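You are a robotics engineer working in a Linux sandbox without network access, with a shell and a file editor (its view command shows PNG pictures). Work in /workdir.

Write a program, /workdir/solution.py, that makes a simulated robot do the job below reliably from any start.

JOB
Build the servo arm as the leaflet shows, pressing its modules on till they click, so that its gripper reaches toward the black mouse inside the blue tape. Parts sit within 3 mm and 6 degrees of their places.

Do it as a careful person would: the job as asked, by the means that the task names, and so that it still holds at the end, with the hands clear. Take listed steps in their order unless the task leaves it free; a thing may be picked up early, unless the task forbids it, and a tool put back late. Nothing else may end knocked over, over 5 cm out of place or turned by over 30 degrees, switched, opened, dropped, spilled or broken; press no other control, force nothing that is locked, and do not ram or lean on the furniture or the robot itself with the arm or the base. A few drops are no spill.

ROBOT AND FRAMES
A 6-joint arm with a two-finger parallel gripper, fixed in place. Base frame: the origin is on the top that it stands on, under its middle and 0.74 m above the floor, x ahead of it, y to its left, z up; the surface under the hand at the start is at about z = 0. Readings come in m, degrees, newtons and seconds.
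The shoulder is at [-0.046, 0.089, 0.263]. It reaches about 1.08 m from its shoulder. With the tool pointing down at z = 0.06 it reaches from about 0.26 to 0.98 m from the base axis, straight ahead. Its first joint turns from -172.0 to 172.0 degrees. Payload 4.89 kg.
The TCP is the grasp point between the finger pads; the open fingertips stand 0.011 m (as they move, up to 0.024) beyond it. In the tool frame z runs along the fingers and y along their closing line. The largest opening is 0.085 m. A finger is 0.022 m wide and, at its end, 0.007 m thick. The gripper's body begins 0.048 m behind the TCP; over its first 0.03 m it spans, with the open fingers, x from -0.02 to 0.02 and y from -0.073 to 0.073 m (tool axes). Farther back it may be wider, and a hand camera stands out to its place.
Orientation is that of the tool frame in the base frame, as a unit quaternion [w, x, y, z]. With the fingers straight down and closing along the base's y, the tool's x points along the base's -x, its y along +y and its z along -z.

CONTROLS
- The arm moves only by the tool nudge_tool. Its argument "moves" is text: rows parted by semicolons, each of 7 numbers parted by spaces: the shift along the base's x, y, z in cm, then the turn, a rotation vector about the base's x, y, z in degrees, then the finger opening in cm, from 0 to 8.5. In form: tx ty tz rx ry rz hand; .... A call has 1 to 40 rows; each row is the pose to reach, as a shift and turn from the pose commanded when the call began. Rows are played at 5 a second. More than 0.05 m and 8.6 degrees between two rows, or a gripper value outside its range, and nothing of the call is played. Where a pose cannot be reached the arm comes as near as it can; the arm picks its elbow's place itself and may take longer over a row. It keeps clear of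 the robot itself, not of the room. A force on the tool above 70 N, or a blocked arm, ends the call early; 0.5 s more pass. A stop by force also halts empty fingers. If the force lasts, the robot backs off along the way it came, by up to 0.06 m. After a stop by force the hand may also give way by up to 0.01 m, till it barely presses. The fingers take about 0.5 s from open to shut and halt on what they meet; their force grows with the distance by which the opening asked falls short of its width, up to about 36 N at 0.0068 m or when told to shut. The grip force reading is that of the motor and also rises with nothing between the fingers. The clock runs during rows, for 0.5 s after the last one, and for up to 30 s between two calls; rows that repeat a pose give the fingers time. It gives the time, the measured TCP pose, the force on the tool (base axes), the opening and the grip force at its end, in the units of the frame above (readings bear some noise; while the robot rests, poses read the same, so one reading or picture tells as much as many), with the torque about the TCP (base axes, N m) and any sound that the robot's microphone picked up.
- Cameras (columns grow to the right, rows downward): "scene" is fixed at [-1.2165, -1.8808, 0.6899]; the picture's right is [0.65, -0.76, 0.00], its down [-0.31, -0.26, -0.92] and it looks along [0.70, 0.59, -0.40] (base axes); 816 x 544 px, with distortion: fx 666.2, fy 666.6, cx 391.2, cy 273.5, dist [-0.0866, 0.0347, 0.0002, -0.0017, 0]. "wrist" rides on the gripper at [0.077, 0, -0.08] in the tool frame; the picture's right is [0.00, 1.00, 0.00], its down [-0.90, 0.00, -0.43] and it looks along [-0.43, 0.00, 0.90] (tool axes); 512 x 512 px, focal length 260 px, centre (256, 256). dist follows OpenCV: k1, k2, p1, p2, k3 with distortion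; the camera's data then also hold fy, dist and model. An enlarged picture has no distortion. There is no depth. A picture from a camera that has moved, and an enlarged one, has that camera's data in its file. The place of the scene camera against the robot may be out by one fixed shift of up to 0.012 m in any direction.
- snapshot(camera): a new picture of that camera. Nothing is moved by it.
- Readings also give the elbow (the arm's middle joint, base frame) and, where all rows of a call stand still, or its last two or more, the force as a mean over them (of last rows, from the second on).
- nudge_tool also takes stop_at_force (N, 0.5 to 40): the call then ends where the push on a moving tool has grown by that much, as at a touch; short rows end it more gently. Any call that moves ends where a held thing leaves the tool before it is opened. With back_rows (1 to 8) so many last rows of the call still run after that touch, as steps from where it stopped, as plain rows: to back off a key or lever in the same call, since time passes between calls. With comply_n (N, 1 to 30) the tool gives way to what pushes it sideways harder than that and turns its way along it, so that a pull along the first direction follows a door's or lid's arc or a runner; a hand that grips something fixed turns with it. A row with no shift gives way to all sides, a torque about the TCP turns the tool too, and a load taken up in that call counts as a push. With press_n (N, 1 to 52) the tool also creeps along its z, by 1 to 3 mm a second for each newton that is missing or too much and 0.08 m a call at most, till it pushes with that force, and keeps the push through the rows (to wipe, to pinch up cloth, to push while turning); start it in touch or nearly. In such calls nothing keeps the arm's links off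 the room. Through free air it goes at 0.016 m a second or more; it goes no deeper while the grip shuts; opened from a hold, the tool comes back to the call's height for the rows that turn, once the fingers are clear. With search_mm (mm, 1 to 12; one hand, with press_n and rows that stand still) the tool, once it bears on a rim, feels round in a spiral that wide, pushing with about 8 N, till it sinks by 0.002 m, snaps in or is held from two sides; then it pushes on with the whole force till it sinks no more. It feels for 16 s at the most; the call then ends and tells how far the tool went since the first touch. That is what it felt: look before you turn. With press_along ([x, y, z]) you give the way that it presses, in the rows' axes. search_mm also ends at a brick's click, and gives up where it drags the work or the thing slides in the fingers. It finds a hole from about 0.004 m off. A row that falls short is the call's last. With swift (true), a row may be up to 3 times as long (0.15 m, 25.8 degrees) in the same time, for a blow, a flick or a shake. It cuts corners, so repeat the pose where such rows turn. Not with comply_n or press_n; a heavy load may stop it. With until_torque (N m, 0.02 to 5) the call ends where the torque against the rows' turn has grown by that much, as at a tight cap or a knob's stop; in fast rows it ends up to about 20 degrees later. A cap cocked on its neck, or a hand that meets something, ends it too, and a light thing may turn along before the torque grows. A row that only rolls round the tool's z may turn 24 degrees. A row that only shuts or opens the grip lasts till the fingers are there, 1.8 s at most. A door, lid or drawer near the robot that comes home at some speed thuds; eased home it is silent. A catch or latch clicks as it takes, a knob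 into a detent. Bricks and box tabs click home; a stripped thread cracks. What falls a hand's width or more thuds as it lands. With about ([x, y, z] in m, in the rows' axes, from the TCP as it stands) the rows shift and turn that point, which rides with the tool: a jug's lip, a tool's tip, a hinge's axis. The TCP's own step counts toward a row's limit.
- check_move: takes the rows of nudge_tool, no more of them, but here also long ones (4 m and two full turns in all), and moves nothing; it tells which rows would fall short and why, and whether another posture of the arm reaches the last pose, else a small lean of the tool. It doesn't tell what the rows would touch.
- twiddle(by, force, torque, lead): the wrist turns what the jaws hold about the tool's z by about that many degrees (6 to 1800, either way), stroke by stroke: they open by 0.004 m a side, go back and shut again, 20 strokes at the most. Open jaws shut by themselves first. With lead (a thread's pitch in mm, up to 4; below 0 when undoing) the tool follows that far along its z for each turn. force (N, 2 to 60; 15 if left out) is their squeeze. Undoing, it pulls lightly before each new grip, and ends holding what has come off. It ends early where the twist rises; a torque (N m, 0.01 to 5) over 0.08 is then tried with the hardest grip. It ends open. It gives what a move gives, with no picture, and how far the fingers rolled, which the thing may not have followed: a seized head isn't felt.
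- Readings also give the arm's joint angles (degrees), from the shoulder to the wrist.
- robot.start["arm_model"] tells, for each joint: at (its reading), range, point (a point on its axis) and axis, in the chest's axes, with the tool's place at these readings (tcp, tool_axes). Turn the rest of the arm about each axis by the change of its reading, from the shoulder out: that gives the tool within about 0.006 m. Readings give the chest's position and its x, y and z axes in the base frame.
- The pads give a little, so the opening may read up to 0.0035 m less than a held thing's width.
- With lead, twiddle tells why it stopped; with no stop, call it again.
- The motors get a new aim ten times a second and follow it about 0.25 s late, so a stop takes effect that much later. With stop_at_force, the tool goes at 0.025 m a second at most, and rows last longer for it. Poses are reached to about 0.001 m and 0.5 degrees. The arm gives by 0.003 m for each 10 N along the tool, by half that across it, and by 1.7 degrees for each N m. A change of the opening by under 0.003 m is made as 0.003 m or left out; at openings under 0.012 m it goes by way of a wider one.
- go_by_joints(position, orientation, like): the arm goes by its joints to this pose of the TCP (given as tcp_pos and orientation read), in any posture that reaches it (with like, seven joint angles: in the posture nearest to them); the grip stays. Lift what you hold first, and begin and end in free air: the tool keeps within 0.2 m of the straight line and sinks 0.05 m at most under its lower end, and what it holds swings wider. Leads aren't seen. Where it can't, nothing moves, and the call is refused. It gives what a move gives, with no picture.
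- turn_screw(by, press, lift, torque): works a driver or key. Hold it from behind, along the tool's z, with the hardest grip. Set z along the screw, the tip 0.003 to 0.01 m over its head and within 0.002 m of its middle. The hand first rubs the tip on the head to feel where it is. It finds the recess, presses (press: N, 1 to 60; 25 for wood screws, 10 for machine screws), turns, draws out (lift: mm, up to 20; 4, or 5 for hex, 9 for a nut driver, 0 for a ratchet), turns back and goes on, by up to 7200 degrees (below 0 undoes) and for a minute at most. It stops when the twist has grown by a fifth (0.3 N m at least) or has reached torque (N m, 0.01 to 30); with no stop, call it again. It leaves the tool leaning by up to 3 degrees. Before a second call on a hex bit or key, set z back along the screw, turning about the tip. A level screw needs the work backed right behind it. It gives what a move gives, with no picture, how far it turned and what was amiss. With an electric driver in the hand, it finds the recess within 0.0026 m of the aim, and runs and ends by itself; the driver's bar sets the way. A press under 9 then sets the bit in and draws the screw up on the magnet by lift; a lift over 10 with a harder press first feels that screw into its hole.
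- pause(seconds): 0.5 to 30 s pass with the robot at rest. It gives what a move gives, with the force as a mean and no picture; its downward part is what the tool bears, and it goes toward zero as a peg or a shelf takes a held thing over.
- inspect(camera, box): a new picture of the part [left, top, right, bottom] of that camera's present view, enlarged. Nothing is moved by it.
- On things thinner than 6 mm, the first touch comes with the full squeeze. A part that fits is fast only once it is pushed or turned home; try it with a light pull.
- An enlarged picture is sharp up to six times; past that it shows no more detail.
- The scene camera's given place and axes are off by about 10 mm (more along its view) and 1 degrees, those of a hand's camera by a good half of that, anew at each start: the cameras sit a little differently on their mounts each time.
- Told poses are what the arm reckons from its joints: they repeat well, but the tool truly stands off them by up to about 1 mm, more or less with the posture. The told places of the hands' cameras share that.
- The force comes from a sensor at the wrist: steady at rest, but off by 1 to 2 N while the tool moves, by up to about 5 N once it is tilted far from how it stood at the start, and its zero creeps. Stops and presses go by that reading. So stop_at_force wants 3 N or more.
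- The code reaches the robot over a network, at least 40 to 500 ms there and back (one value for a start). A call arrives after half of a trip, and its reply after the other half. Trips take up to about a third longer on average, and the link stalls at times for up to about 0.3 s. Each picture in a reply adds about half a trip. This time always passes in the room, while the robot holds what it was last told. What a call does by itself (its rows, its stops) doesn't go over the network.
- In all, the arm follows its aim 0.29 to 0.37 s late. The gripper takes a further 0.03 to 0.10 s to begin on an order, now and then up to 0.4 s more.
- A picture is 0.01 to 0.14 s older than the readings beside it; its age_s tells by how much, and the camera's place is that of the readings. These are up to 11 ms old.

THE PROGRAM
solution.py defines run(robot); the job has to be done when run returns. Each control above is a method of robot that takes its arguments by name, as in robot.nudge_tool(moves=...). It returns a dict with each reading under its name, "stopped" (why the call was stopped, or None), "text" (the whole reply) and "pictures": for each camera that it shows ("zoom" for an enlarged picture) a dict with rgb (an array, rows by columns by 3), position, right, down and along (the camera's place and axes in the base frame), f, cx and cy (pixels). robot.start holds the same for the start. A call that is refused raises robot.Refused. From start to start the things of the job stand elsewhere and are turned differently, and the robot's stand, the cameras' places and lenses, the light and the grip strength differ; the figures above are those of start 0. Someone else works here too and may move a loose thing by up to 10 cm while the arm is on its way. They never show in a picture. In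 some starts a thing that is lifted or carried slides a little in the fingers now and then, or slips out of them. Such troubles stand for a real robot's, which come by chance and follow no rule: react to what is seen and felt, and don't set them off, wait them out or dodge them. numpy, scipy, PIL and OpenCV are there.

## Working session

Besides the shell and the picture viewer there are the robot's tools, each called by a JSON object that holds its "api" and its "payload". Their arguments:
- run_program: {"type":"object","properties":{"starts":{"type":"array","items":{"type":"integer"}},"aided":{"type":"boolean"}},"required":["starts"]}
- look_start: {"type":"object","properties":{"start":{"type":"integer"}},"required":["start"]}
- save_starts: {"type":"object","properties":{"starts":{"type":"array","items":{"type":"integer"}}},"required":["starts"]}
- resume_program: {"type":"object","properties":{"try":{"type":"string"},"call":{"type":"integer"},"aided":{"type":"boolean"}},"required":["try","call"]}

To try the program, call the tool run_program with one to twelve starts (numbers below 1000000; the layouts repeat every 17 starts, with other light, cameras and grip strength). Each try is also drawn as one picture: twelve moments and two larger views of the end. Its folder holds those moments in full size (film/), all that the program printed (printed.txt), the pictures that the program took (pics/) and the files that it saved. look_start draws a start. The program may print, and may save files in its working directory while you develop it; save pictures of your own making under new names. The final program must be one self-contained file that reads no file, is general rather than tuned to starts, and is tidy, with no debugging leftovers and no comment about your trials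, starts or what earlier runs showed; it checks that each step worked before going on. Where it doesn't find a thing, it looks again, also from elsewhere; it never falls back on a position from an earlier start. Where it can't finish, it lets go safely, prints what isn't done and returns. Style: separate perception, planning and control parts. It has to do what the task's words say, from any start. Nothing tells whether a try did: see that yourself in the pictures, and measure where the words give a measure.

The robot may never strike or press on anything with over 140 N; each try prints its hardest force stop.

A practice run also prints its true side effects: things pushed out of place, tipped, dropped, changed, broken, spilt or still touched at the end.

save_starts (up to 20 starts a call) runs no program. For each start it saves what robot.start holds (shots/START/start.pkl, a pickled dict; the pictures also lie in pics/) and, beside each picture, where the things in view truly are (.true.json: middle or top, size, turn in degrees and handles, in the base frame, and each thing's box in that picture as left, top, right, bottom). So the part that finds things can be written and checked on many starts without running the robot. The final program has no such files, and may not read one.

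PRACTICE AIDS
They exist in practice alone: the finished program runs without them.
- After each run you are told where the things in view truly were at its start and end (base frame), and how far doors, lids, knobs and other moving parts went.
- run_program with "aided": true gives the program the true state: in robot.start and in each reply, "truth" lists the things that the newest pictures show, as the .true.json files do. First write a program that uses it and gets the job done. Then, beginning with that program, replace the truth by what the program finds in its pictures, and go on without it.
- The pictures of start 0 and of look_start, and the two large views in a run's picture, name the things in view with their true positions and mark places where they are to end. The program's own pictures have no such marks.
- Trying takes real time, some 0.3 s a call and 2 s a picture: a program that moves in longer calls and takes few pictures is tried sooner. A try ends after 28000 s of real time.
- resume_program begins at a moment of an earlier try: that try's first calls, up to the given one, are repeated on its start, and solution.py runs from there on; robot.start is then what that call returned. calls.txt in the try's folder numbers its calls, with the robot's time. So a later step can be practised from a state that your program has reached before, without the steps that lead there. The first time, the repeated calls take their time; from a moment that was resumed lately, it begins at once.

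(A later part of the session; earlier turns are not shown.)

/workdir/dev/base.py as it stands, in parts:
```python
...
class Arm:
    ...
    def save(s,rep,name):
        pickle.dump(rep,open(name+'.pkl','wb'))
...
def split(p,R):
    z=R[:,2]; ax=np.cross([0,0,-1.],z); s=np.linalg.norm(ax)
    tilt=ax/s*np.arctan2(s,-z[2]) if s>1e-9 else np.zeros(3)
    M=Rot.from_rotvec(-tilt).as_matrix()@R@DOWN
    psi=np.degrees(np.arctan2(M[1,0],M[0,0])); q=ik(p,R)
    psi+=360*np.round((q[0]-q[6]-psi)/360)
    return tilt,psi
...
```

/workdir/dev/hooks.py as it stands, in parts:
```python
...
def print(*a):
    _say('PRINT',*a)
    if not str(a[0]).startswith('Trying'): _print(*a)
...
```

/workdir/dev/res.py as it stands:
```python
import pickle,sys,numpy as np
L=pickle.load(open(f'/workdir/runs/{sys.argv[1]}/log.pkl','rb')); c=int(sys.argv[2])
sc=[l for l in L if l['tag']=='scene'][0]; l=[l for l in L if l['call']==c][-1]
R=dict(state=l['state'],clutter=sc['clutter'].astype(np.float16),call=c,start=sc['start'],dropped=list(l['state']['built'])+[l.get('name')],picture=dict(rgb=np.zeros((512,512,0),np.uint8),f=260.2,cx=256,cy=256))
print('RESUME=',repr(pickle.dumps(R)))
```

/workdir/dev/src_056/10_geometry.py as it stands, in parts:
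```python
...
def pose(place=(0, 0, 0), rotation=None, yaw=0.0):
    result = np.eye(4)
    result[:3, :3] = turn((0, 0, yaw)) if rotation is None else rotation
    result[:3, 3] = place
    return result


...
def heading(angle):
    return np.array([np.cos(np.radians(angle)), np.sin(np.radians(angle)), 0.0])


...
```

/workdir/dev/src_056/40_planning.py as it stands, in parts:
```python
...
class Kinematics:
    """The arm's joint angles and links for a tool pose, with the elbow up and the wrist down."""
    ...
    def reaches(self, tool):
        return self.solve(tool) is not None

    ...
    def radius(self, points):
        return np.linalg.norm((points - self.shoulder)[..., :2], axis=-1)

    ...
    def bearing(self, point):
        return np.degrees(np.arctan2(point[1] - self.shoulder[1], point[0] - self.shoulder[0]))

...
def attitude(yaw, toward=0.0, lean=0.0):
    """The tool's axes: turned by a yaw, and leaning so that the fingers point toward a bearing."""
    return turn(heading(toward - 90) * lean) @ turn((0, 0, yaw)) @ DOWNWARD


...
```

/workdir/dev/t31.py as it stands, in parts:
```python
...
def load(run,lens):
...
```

```bash
cd /workdir; sed -n 300,543p src/60_job.py
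```

```text
            return arm.tool[2, 3] - end[2, 3] < max(part.travel - 4, 4)

        if not is_near(arm.aim, shifted(end, (0, 0, arm.aim[2, 3] - end[2, 3])), 1, 1):
            arm.move(shifted(end, (0, 0, part.travel + 35)), speed=0.5)
        if arm.feel(shifted(end, (0, 0, part.travel + 6)), 6):
            return False
        unloaded = arm.force
        arm.feel(shifted(end, (0, 0, -2 if part.clicks else -4)), 5, 1.5)
        if part.keyed_unseen and not sunk():
            self.feel_for_key(apply(self.load.hold, part.mate), sunk, unloaded)
        if not sunk():
            arm.play([arm.aim] * 5, press_n=10)
        if not (sunk() or part.keyed_unseen):
            arm.play([arm.aim] * 5, press_n=10, search_mm=3)
        return sunk() or arm.clicked()

    def feel_for_key(self, mouth, sunk, unloaded):
        """Turns the load under a light push till its socket drops on to the peg, which a dip on the way points to.

        It turns about the socket's mouth, a point in the tool's frame.
        """
        arm = self.arm
        step, push, lowest_yet = np.copysign(7, arm.roll), 7, np.inf

        def spin(angle):
            slack, pivot = 0.1 * (arm.force - unloaded) * (1, 1, 0), apply(arm.aim, mouth)
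            arm.play([pose(pivot + slack * share, yaw=angle * share) @ shifted(arm.aim, -pivot)
                      for share in (0.2, 0.4, 0.6, 0.8, 1, 1, 1)], press_n=push)

        for _ in range(22):
            spin(step)
            if arm.torque[2] * np.sign(step) < -0.15:
                spin(-2 * np.sign(step))
            if sunk():
                return
            if arm.tool[2, 3] > lowest_yet + 0.4:
                step, push, lowest_yet = np.copysign(4, -step), 10, np.inf
            lowest_yet = min(lowest_yet, arm.tool[2, 3])

    def press(self, end, forces):
        """Presses harder and harder till there is a click, or the tool has sunk too far."""
        arm = self.arm
        for force in forces:
            if not arm.clicked() and arm.tool[2, 3] > end[2, 3] - 3.5:
                arm.play([arm.aim] * 5, press_n=force)
        arm.ease()

    def push_home(self, name, place):
        """Presses on top of a part with the shut fingertips, if it is seen to stand on its seat."""
        arm = self.arm
        if not (self.check(name) and is_near(place, self.scene.loose[name], 5, 5)):
            return
        end = plan_push(self.space(name), name, place)
        if end is not None and self.go(shifted(end, (0, 0, 30)), 0, [end]):
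            arm.feel(shifted(end, (0, 0, -2)), 5, 1.5)
            self.press(end, (15, 22, 28, 34))
            arm.move(shifted(end, (0, 0, HOVER)), FULL_OPENING)

    def seat(self, name, planned):
        """Puts the load in its place, presses it home and checks it."""
        arm, scene, part = self.arm, self.scene, PARTS[name]
        for _ in range(3):
            seat, end = self.aim_at(name, planned)
            arm.sounds.clear()
            if self.insert(part, end):
                break
            arm.ease()
            arm.move(shifted(arm.aim, (0, 0, part.travel + 25)), speed=0.5)
        else:
            raise Trouble(f'the {name} does not go on')
        if part.clicks:
            self.press(end, (12, 18, 22, 26))
        self.let_go()
        place = scene.loose[name] = scene.board @ seat
        if part.clicks and not arm.clicked():
            self.push_home(name, place)
        if not (part.clicks and arm.clicked()):
            if not self.check(name):
                self.unsure |= {name, 'board'}
            if part.clicks or name in self.unsure or not is_near(place, scene.loose[name], 2.2, 4):
                raise Trouble(f'the {name} is not home')
        del scene.loose[name]
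        scene.built[name] = seat

    def remedy(self, name):
        """Moves a part to where it is easier to take; tells whether that could be done."""
        goal = self.take(name, lambda: plan_remedy(self.kinematics, self.scene, name))
        if goal is not None:
            self.put_down(*goal)
            self.locate()
        return goal is not None

    def drag(self, name):
        """Drags a part that cannot be lifted; tells whether that could be done."""
        shift = self.take(name, lambda: plan_drag(self.space(name), name, self.scene.loose[name]))
        if shift is not None:
            self.arm.feel(shifted(self.arm.aim, shift), 12)
            self.let_go()
            self.unsure.add(name)
            self.locate()
        return shift is not None

    def clear_away(self, name):
        """Moves a part from where it lies; first a neighbour, if that keeps the hand from it."""
        scene = self.scene
        if self.remedy(name):
            return
        other = blocker(self.kinematics, scene, name)
        if other in scene.built:
            scene.loose[other] = scene.board @ scene.built.pop(other)
        if not (other and self.remedy(other) and self.remedy(name)) and not self.drag(name):
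            scene.barred.clear()
            self.unsure.add(name)
            raise Trouble(f'the hand finds no room at the {name}')

    def look_ahead(self, name):
        """Before a tall part goes on, moves the later parts that it would put out of reach."""
        if PARTS[name].seat[2] + PARTS[name].shape.high[2] > 130:
            for later in [other for other in self.scene.loose if other != name]:
                space = Space(self.kinematics, self.scene.before(later), later)
                if not easy_to_seat(space, later, self.scene.loose[later]) and \
                        easy_to_seat(self.space(later), later, self.scene.loose[later]) or \
                        plan_seating(space, later, self.scene.loose[later]) is None:
                    self.remedy(later)

    def review(self):
        """Looks whether the parts that do not click are still in their places; those that are not count as loose."""
        scene = self.scene
        for name in scene.lying_free():
            part, place = PARTS[name], scene.board @ scene.built[name]
            views = self.look_round(place[:3, 3], 300, part.shape.radius + 30, ((0, 0), (20, 20)), True)
            if not views:
                continue
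            seat = scene.built.pop(name)
            merit, seen = examine(part, place, views, scene.around(place[:3, 3], 150))
            board = fit_mate(scene.assembly(), scene.board, seat[:3, 3], views, [(part.shape, seen)], 4)
            if np.nan_to_num(board.support).mean() > 0.7:
                place = board.place @ seat
            if merit > LEAST_MERIT and is_near(place, seen, 2.4, 4.5):
                scene.built[name] = seat
            else:
                scene.loose[name] = seen if merit > LEAST_MERIT else place
                self.find_again(name)
                if is_near(place, scene.loose[name], 2.4, 4.5):
                    scene.built[name] = seat
                    del scene.loose[name]
        self.shaken = False

    def recover(self):
        """Gets the hand empty and clear after some trouble."""
        arm, scene, load = self.arm, self.scene, self.load
        arm.play([arm.aim] * 2)
        if self.holding():
            arm.ease()
            arm.move(shifted(arm.aim, (0, 0, 20)), speed=0.5)
            return self.set_aside()
        if load is not None:
            place = arm.tool @ load.hold
            scene.loose[load.name] = shifted(place, (0, 0, scene.table - foot(load.shape, place)[2]))
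            scene.barred.append(self.taken_at)
            self.unsure.add(load.name)
            self.load, self.shaken = None, True
        back = arm.aim @ pose((0, 0, -40))
        if self.kinematics.reaches(back):
            arm.move(back, speed=0.5)

    def set_aside(self):
        """Lays the load down on a free spot by touch alone: upright if it nearly is, else as it is turned now."""
        arm, load, space = self.arm, self.load, self.space()
        place = arm.tool @ load.hold
        if place[2, 2] > 0.9:
            place = pose(place[:3, 3], yaw=yaw_of(place))
        under = foot(load.shape, place)
        for spot in free_spots(space, load.shape, under):
            end = shifted(place, spot - under) @ inverse(load.hold)
            roomy = space.room(shifted(end, (0, 0, 8)), load.width + 12, load) > 6
            if roomy and self.go(shifted(end, (0, 0, 35)), then=[end]):
                arm.feel(shifted(end, (0, 0, -10)), 4, 2.0)
                self.let_go()
                self.unsure.add(load.name)
                return
        raise Trouble(f'there is no room to lay the {load.name} down')

    def advance(self, name):
        """Builds a part in, or does the next thing that this needs."""
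        scene = self.scene
        if name not in scene.loose:
            self.find_again(name)
        for other in scene.in_the_way(name):
            self.clear_away(other)
        if self.next_part() == name:
            self.look_ahead(name)
            seat = self.take(name, lambda: plan_seating(self.space(name), name, scene.loose[name]))
            if seat is None:
                self.clear_away(name)
            else:
                self.seat(name, seat)

    def next_part(self):
        return next((name for name in PARTS if name not in self.scene.built), None)

    def build(self):
        """Builds all parts in, in their order, and tries again after trouble."""
        tries, troubled = collections.Counter(), False
        while tries[self.next_part()] < MOST_TRIES:
            tries[self.next_part()] += 1
            try:
                if troubled:
                    self.recover()
                    troubled = False
                self.locate()
                if self.shaken or self.next_part() is None:
                    self.review()
                if self.next_part() is None:
                    return
                self.advance(self.next_part())
            except SETBACKS as trouble:
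                print(f'Trying again: {trouble}.')
                troubled = True

    def withdraw(self):
        """Ends with the hand empty and well above everything."""
        for _ in range(3):
            try:
                if self.load is not None:
                    self.recover()
                if self.scene.board is not None:
                    self.face(self.scene.board[:3, 3], 520)
                return
            except SETBACKS as trouble:
                print(f'While withdrawing: {trouble}.')


def run(robot):
    builder = Builder(robot)
    try:
        builder.find_board()
        builder.survey()
        builder.build()
    except Exception as trouble:
        print(f'Stopped: {trouble}.')
    builder.withdraw()
    left = [name for name in PARTS if name not in builder.scene.built]
    print('Not built in: ' + ', '.join(left) if left else 'The servo arm is built.')
```

View /workdir/runs/056_start7001/film.png

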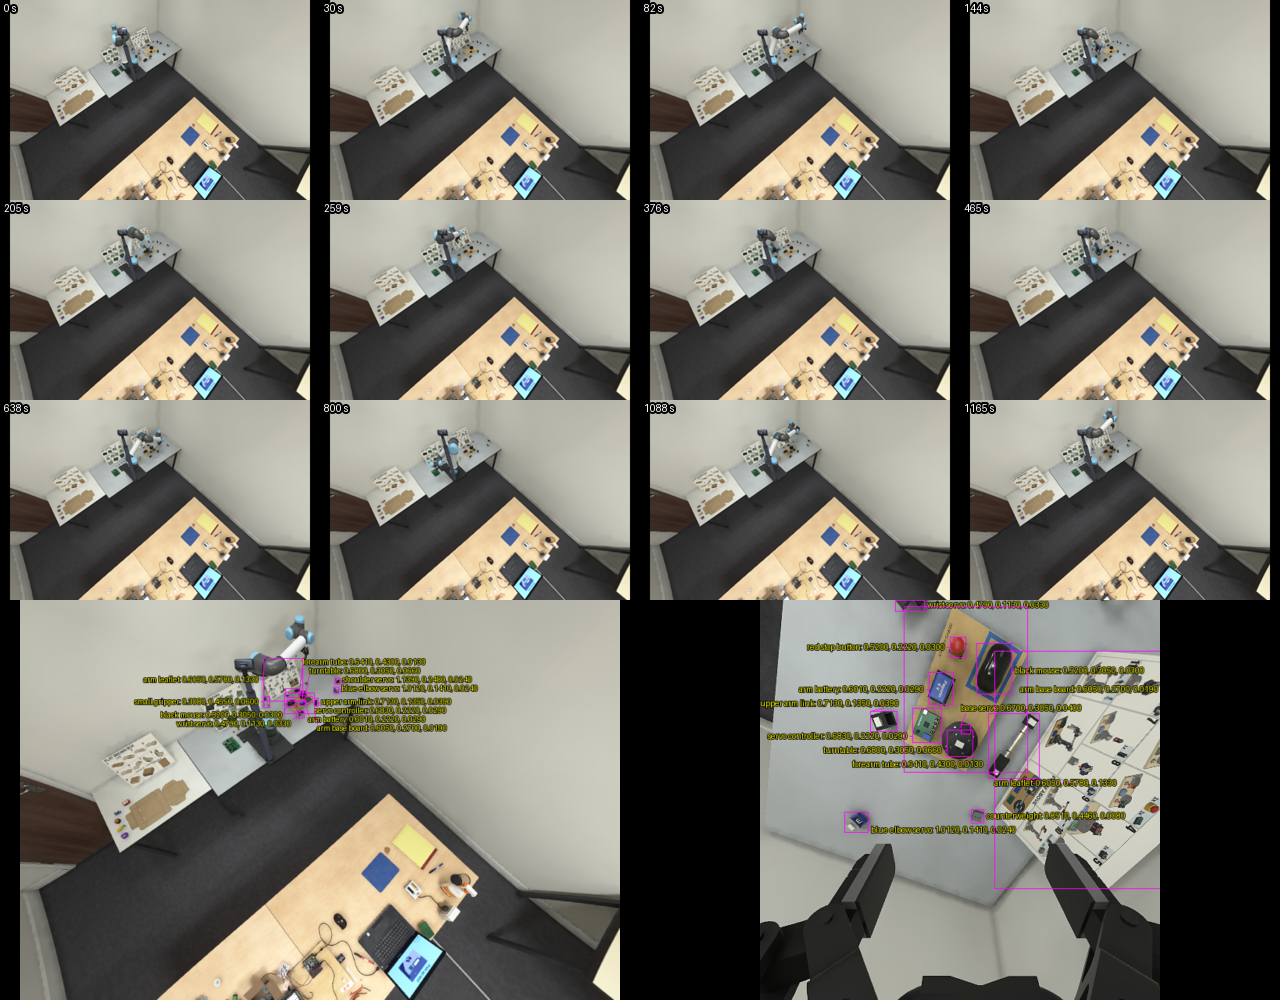

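```bash
cd /workdir; ls runs/056_start7001/pics | grep -v json | awk -F_ '$1>=415 && $1<=470' | tr '\n' ' '; cat mk.sh
```

```text
417_zoom.png 422_zoom.png 426_zoom.png 429_zoom.png 433_zoom.png 441_zoom.png 444_zoom.png 448_zoom.png 451_zoom.png 454_zoom.png 457_zoom.png 461_zoom.png 464_zoom.png 467_zoom.png 470_zoom.png cd /workdir
case $1 in
 final) cat src/[1-6]*.py > solution.py;;
 survey) (cat src/[1-6]*.py dev/hooks.py; echo "SURVEY_ONLY=True") > solution.py;;
 drop) (cat src/[1-6]*.py dev/hooks.py; echo "DROP=$2") > solution.py;;
 resume) (cat src/[1-6]*.py dev/hooks.py; python dev/res.py $2 $3; echo "DROP=${4:-0}") > solution.py;;
 *) cat src/[1-6]*.py dev/hooks.py > solution.py;;
esac
python -c "import solution"
```

```bash
cd /workdir; python - <<'E'
from PIL import Image, ImageDraw
import json,glob
fs=[f for f in sorted(glob.glob('runs/056_start7001/pics/*.png')) if 400<=int(f.split('/')[-1].split('_')[0])<=457]
W=320
im=Image.new('RGB',(W*4,W*((len(fs)+3)//4)))
for i,f in enumerate(fs):
    a=Image.open(f).convert('RGB').resize((W,W)); j=json.load(open(f[:-4]+'.json'))
    d=ImageDraw.Draw(a); d.text((3,3),f.split('/')[-1]+' '+str([round(v,3) for v in j['position']]),fill=(255,0,0))
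    im.paste(a,(W*(i%4),W*(i//4)))
im.save('dev/o.png'); print(len(fs))
E
python - <<'E'
import json,glob
for f in glob.glob('/workdir/shots/7001/pics/*.true.json'):
    j=json.load(open(f))
    for t in (j if isinstance(j,list) else j.get('things',j)):
        print(t if isinstance(t,str) else {k:t[k] for k in t if k in('name','middle','turn','size')})
    print()
E
```

```text
12
{'name': 'arm battery', 'size': [0.05, 0.034, 0.026]}
{'name': 'black mouse', 'size': [0.092, 0.052, 0.032]}
{'name': 'servo controller', 'size': [0.06, 0.046, 0.023]}
{'name': 'red stop button', 'size': [0.03, 0.03, 0.026]}
{'name': 'base servo', 'size': [0.054, 0.02, 0.047]}
{'name': 'turntable', 'size': [0.056, 0.056, 0.023]}
{'name': 'shoulder servo', 'size': [0.045, 0.042, 0.048]}
{'name': 'upper arm link', 'size': [0.026, 0.032, 0.078]}
{'name': 'blue elbow servo', 'size': [0.045, 0.042, 0.048]}
{'name': 'forearm tube', 'size': [0.166, 0.028, 0.025]}
{'name': 'counterweight', 'size': [0.028, 0.028, 0.016]}
{'name': 'wrist servo', 'size': [0.074, 0.036, 0.065]}
{'name': 'small gripper', 'size': [0.022, 0.057, 0.119]}
{'name': 'white camera', 'size': [0.024, 0.024, 0.026]}
{'name': 'board leaflet', 'size': [0.42, 0.193, 0.265]}
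{'name': 'green terminal block', 'size': [0.021, 0.012, 0.022]}

{'name': 'arm battery', 'size': [0.05, 0.034, 0.026]}
{'name': 'black mouse', 'size': [0.092, 0.052, 0.032]}
{'name': 'servo controller', 'size': [0.06, 0.046, 0.023]}
{'name': 'red stop button', 'size': [0.03, 0.03, 0.026]}
{'name': 'base servo', 'size': [0.054, 0.02, 0.047]}
{'name': 'turntable', 'size': [0.056, 0.056, 0.023]}
{'name': 'shoulder servo', 'size': [0.045, 0.042, 0.048]}
{'name': 'upper arm link', 'size': [0.026, 0.032, 0.078]}
{'name': 'blue elbow servo', 'size': [0.045, 0.042, 0.048]}
{'name': 'forearm tube', 'size': [0.166, 0.028, 0.025]}
{'name': 'counterweight', 'size': [0.028, 0.028, 0.016]}
{'name': 'wrist servo', 'size': [0.074, 0.036, 0.065]}
{'name': 'small gripper', 'size': [0.022, 0.057, 0.119]}
{'name': 'white camera', 'size': [0.024, 0.024, 0.026]}
{'name': 'board leaflet', 'size': [0.42, 0.193, 0.265]}
{'name': 'green terminal block', 'size': [0.021, 0.012, 0.022]}
```

View /workdir/dev/o.png

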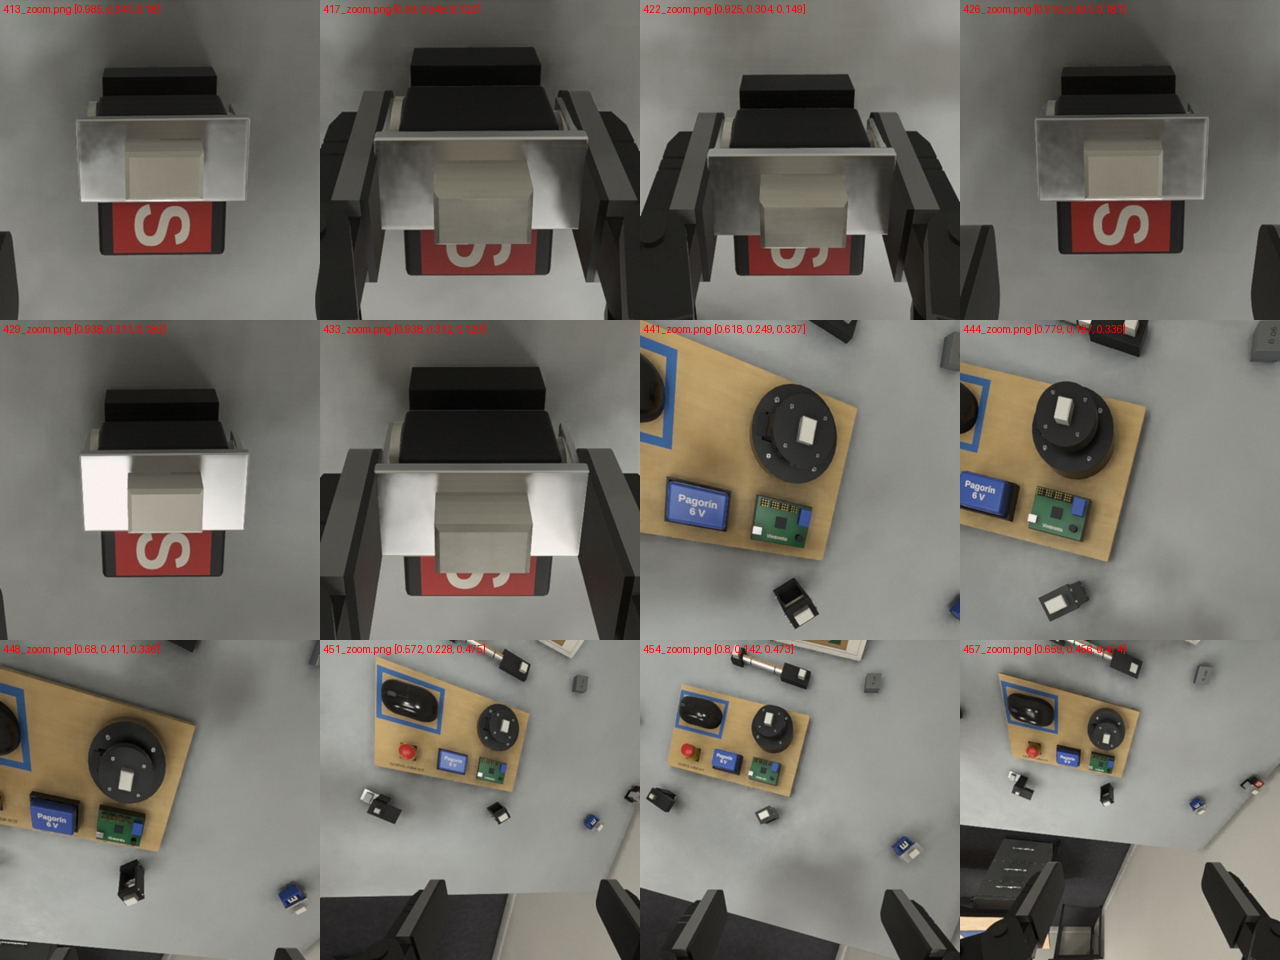

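```bash
cd /workdir; cat > solution.py <<'E'
def run(robot):
    print(robot.start['text'])
    for t in robot.start.get('truth', []): print(t)
    r = robot.snapshot(camera='wrist')
    for t in r.get('truth', []):
        if 'shoulder' in str(t): print(t)
    r = robot.snapshot(camera='scene')
    for t in r.get('truth', []):
        if 'shoulder' in str(t): print(t)
    for k in range(3):
        print(robot.pause(seconds=0.5)['text'][:400])
        r = robot.snapshot(camera='scene')
        for t in r.get('truth', []):
            if 'shoulder' in str(t): print(t)
E
```

```text
(no output)
```

{"api": "resume_program", "payload": {"try": "056_start7001", "call": 396, "aided": true}}

```text
start 7001: the program ran to its end; ended at 664 s after 8 calls; force stops 0; side effects: none; picture: runs/058_start7001/film.png
truly, at the start (base frame, m): arm battery middle [0.386, 0.363, 0.013], turned 78.0 degrees; black mouse middle [0.371, 0.131, 0.016], turned 11.0 degrees; servo controller middle [0.298, 0.33, 0.012], turned 59.0 degrees; red stop button middle [0.443, 0.417, 0.013], turned -17.0 degrees; base servo middle [0.913, 0.376, 0.024], turned 66.0 degrees; turntable middle [0.77, 0.003, 0.012], turned 125.0 degrees; shoulder servo middle [0.939, 0.299, 0.024], turned -138.0 degrees; upper arm link middle [0.713, 0.135, 0.039], turned -50.0 degrees; blue elbow servo middle [1.012, 0.141, 0.024], turned 149.0 degrees; forearm tube middle [0.641, 0.43, 0.013], turned -5.0 degrees; counterweight middle [0.851, 0.446, 0.008], turned -79.0 degrees; wrist servo middle [0.479, 0.113, 0.033], turned -20.0 degrees; small gripper middle [0.308, 0.455, 0.06], turned 30.0 degrees; white camera middle [0.366, 0.263, 0.013], turned 180.0 degrees; board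 leaflet middle [-0.045, 0.579, 0.133], turned 0.0 degrees; green terminal block middle [0.093, 0.38, 0.011], turned 0.0 degrees
truly, at the end (base frame, m): arm battery middle [0.601, 0.222, 0.029], turned 0.0 degrees; black mouse middle [0.52, 0.305, 0.03], turned 0.0 degrees; servo controller middle [0.683, 0.222, 0.029], turned 0.0 degrees; red stop button middle [0.52, 0.222, 0.03], turned 2.0 degrees; base servo middle [0.67, 0.305, 0.04], turned 0.0 degrees; turntable middle [0.68, 0.305, 0.066], turned 180.0 degrees; shoulder servo middle [1.139, 0.248, 0.024], turned 75.0 degrees; upper arm link middle [0.713, 0.135, 0.039], turned -50.0 degrees; blue elbow servo middle [1.012, 0.141, 0.024], turned 149.0 degrees; forearm tube middle [0.641, 0.43, 0.013], turned -5.0 degrees; counterweight middle [0.851, 0.446, 0.008], turned -79.0 degrees; wrist servo middle [0.479, 0.113, 0.033], turned -20.0 degrees; arm base board middle [0.605, 0.27, 0.019], turned 0.0 degrees; arm leaflet middle [0.605, 0.578, 0.133], turned 0.0 degrees; wooden gripper stand middle [0.305, 0.215, 0.047], turned 0.0 degrees
'foot_top_z': [0.0, 0.065]}
{'name': 'small gripper', 'centre': [0.308, 0.455, 0.06], 'size': [0.022, 0.057, 0.119], 'yaw': 30.0, 'tilt': 0, 'foot_top_z': [0.0, 0.119]}
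{'name': 'white camera', 'centre': [0.366, 0.263, 0.013], 'size': [0.024, 0.024, 0.026], 'yaw': 180.0, 'tilt': 0, 'foot_top_z': [0.0, 0.026]}
{'name': 'arm base board', 'centre': [0.605, 0.27, 0.019], 'size': [0.28, 0.17, 0.038], 'yaw': 0.0, 'tilt': 0, 'foot_top_z': [0.0, 0.038]}
{'name': 'arm leaflet', 'centre': [0.605, 0.578, 0.133], 'size': [0.42, 0.193, 0.265], 'yaw': 0.0, 'tilt': 0, 'foot_top_z': [0.0, 0.265]}
{'name': 'shoulder servo', 'centre': [1.085, 0.25, 0.025], 'size': [0.045, 0.042, 0.048], 'yaw': 116.0, 'tilt': 87, 'foot_top_z': [-0.001, 0.051]}
{'name': 'shoulder servo', 'centre': [1.116, 0.263, 0.032], 'size': [0.045, 0.042, 0.048], 'yaw': 74.0, 'tilt': 41, 'foot_top_z': [-0.002, 0.065]}
time_s: 661.8
tcp_pos: [0.7194, 0.3021, 0.1609]
orientation: [0.0, 0.271, 0.963, 0.002]
ft_force: [-0.1, -0.1, 0.9]
mean force: [-0.17, -0.14, 0.79]
ft_torque: [0.05, -0.03, 0.0]
width: 0.0
grip_force: 22.9
joint angles: [13.9, 39.2, 0.0, 79.7, 119.1, 89.8, 45.3]
elbow: [0.3187, 0.0709, 0.592]
chest position: [0.0, -0.0002, 0.263]
chest axes: [[1.0, 0.0, 0.0], [0.0, 1.0, 0.0], [0.0, 0.0, 1.0]]
{'name': 'shoulder servo', 'centre': [1.139, 0.248, 0.024], 'size': [0.045, 0.042, 0.048], 'yaw': 75.0, 'tilt': 0, 'foot_top_z': [0.0, 0.048]}
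time_s: 663.0
tcp_pos: [0.7194, 0.3021, 0.1609]
orientation: [0.0, 0.271, 0.963, 0.002]
ft_force: [0.2, -0.2, 0.6]
mean force: [-0.17, -0.12, 0.72]
ft_torque: [0.07, 0.01, 0.0]
width: 0.0
grip_force: 22.9
joint angles: [13.9, 39.2, 0.0, 79.7, 119.1, 89.8, 45.3]
elbow: [0.3187, 0.0709, 0.592]
chest position: [0.0, -0.0002, 0.263]
chest axes: [[1.0, 0.0, 0.0], [0.0, 1.0, 0.0], [0.0, 0.0, 1.0]]
{'name': 'shoulder servo', 'centre': [1.139, 0.248, 0.024], 'size': [0.045, 0.042, 0.048], 'yaw': 75.0, 'tilt': 0, 'foot_top_z': [0.0, 0.048]}
time_s: 664.3
tcp_pos: [0.7194, 0.3021, 0.1609]
orientation: [0.0, 0.271, 0.963, 0.002]
ft_force: [-0.2, -0.2, 0.7]
mean force: [-0.17, -0.11, 0.76]
ft_torque: [0.06, -0.05, 0.0]
width: 0.0
grip_force: 22.9
joint angles: [13.9, 39.2, 0.0, 79.7, 119.1, 89.8, 45.3]
elbow: [0.3187, 0.0709, 0.592]
chest position: [0.0, -0.0002, 0.263]
chest axes: [[1.0, 0.0, 0.0], [0.0, 1.0, 0.0], [0.0, 0.0, 1.0]]
{'name': 'shoulder servo', 'centre': [1.139, 0.248, 0.024], 'size': [0.045, 0.042, 0.048], 'yaw': 75.0, 'tilt': 0, 'foot_top_z': [0.0, 0.048]}
```

```bash
cd /workdir; head -30 runs/058_start7001/printed.txt | cut -c1-400; sh mk.sh final; cmp solution.py dev/final_056.py && echo same
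```

```text
time_s: 660.4
tcp_pos: [0.7194, 0.3021, 0.1609]
orientation: [0.001, 0.27, 0.963, 0.002]
ft_force: [-0.1, 0.1, 1.0]
ft_torque: [0.0, -0.03, 0.0]
width: 0.0
grip_force: 22.9
joint angles: [13.9, 39.2, 0.0, 79.8, 119.2, 89.8, 45.2]
elbow: [0.3187, 0.0709, 0.592]
joints allow a turn about the tool's z of: [130.0, -220.0]
chest position: [0.0, -0.0002, 0.263]
chest axes: [[1.0, 0.0, 0.0], [0.0, 1.0, 0.0], [0.0, 0.0, 1.0]]
stopped in row 19: the held thing left the tool; the commanded pose is now the measured one
{'name': 'arm battery', 'centre': [0.601, 0.222, 0.029], 'size': [0.05, 0.034, 0.026], 'yaw': 0.0, 'tilt': 0, 'foot_top_z': [0.016, 0.042]}
{'name': 'black mouse', 'centre': [0.52, 0.305, 0.03], 'size': [0.092, 0.052, 0.032], 'yaw': 0.0, 'tilt': 0, 'foot_top_z': [0.014, 0.046]}
{'name': 'servo controller', 'centre': [0.683, 0.222, 0.029], 'size': [0.06, 0.046, 0.023], 'yaw': 0.0, 'tilt': 0, 'foot_top_z': [0.017, 0.04]}
{'name': 'red stop button', 'centre': [0.52, 0.222, 0.03], 'size': [0.03, 0.03, 0.026], 'yaw': 2.0, 'tilt': 0, 'foot_top_z': [0.017, 0.043]}
{'name': 'base servo', 'centre': [0.67, 0.305, 0.04], 'size': [0.054, 0.02, 0.047], 'yaw': 0.0, 'tilt': 0, 'foot_top_z': [0.016, 0.063]}
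{'name': 'turntable', 'centre': [0.68, 0.305, 0.066], 'size': [0.056, 0.056, 0.023], 'yaw': 180.0, 'tilt': 0, 'foot_top_z': [0.054, 0.077]}
{'name': 'shoulder servo', 'centre': [1.065, 0.24, 0.035], 'size': [0.045, 0.042, 0.048], 'yaw': 123.0, 'tilt': 101, 'foot_top_z': [0.004, 0.067]}
{'name': 'upper arm link', 'centre': [0.713, 0.135, 0.039], 'size': [0.026, 0.032, 0.078], 'yaw': -50.0, 'tilt': 0, 'foot_top_z': [0.0, 0.078]}
{'name': 'blue elbow servo', 'centre': [1.012, 0.141, 0.024], 'size': [0.045, 0.042, 0.048], 'yaw': 149.0, 'tilt': 0, 'foot_top_z': [0.0, 0.048]}
{'name': 'forearm tube', 'centre': [0.641, 0.43, 0.013], 'size': [0.166, 0.028, 0.025], 'yaw': -5.0, 'tilt': 0, 'foot_top_z': [0.0, 0.025]}
{'name': 'counterweight', 'centre': [0.851, 0.446, 0.008], 'size': [0.028, 0.028, 0.016], 'yaw': -79.0, 'tilt': 0, 'foot_top_z': [0.0, 0.016]}
{'name': 'wrist servo', 'centre': [0.479, 0.113, 0.033], 'size': [0.074, 0.036, 0.065], 'yaw': -20.0, 'tilt': 0, 'foot_top_z': [0.0, 0.065]}
{'name': 'small gripper', 'centre': [0.308, 0.455, 0.06], 'size': [0.022, 0.057, 0.119], 'yaw': 30.0, 'tilt': 0, 'foot_top_z': [0.0, 0.119]}
{'name': 'white camera', 'centre': [0.366, 0.263, 0.013], 'size': [0.024, 0.024, 0.026], 'yaw': 180.0, 'tilt': 0, 'foot_top_z': [0.0, 0.026]}
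{'name': 'arm base board', 'centre': [0.605, 0.27, 0.019], 'size': [0.28, 0.17, 0.038], 'yaw': 0.0, 'tilt': 0, 'foot_top_z': [0.0, 0.038]}
{'name': 'arm leaflet', 'centre': [0.605, 0.578, 0.133], 'size': [0.42, 0.193, 0.265], 'yaw': 0.0, 'tilt': 0, 'foot_top_z': [0.0, 0.265]}
{'name': 'shoulder servo', 'centre': [1.085, 0.25, 0.025], 'size': [0.045, 0.042, 0.048], 'yaw': 116.0, 'tilt': 87, 'foot_top_z': [-0.001, 0.051]}
same
```

```bash
cd /workdir; python - <<'E'
import pickle, numpy as np
from solution import *
s=pickle.load(open('shots/7001/start.pkl','rb'))
K=Kinematics(s)
print(K.shoulder, K.offset,K.upper,K.fore,K.wrist,K.hand, K.limits)
p=np.array([1139,248,24.])
print(K.radius(p), K.radius(np.array([1012,141,24.])))
b=K.bearing(p)
for lean in (0,20,40,50,60,67.5,75,80):
    best=0
    for r in range(900,1300,2):
      for db in (-20,-10,0,10,20):
        t=pose(np.r_[K.shoulder[:2]+r*heading(b)[:2],25],attitude(b,b+db,lean))
        t2=pose(np.r_[K.shoulder[:2]+r*heading(b)[:2],25],attitude(b+180,b+db,lean))
        if K.reaches(t) or K.reaches(t2): best=r
    print(lean,best)
E
```

```text
[ 6.00e+01 -2.00e-01  2.63e+02] 133.98026 425.0418118250361 391.9443224024423 100.04433999999995 241.98715 [[-167.  167.]
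 [ -13.  109.]
 [   9.  157.]
 [ -63.  270.]
 [  25.  155.]
 [-172.  172.]]
1107.178504126593 962.4143806074387
0 924
20 998
40 1048
50 1058
60 1058
67.5 1052
75 1038
80 1026
```

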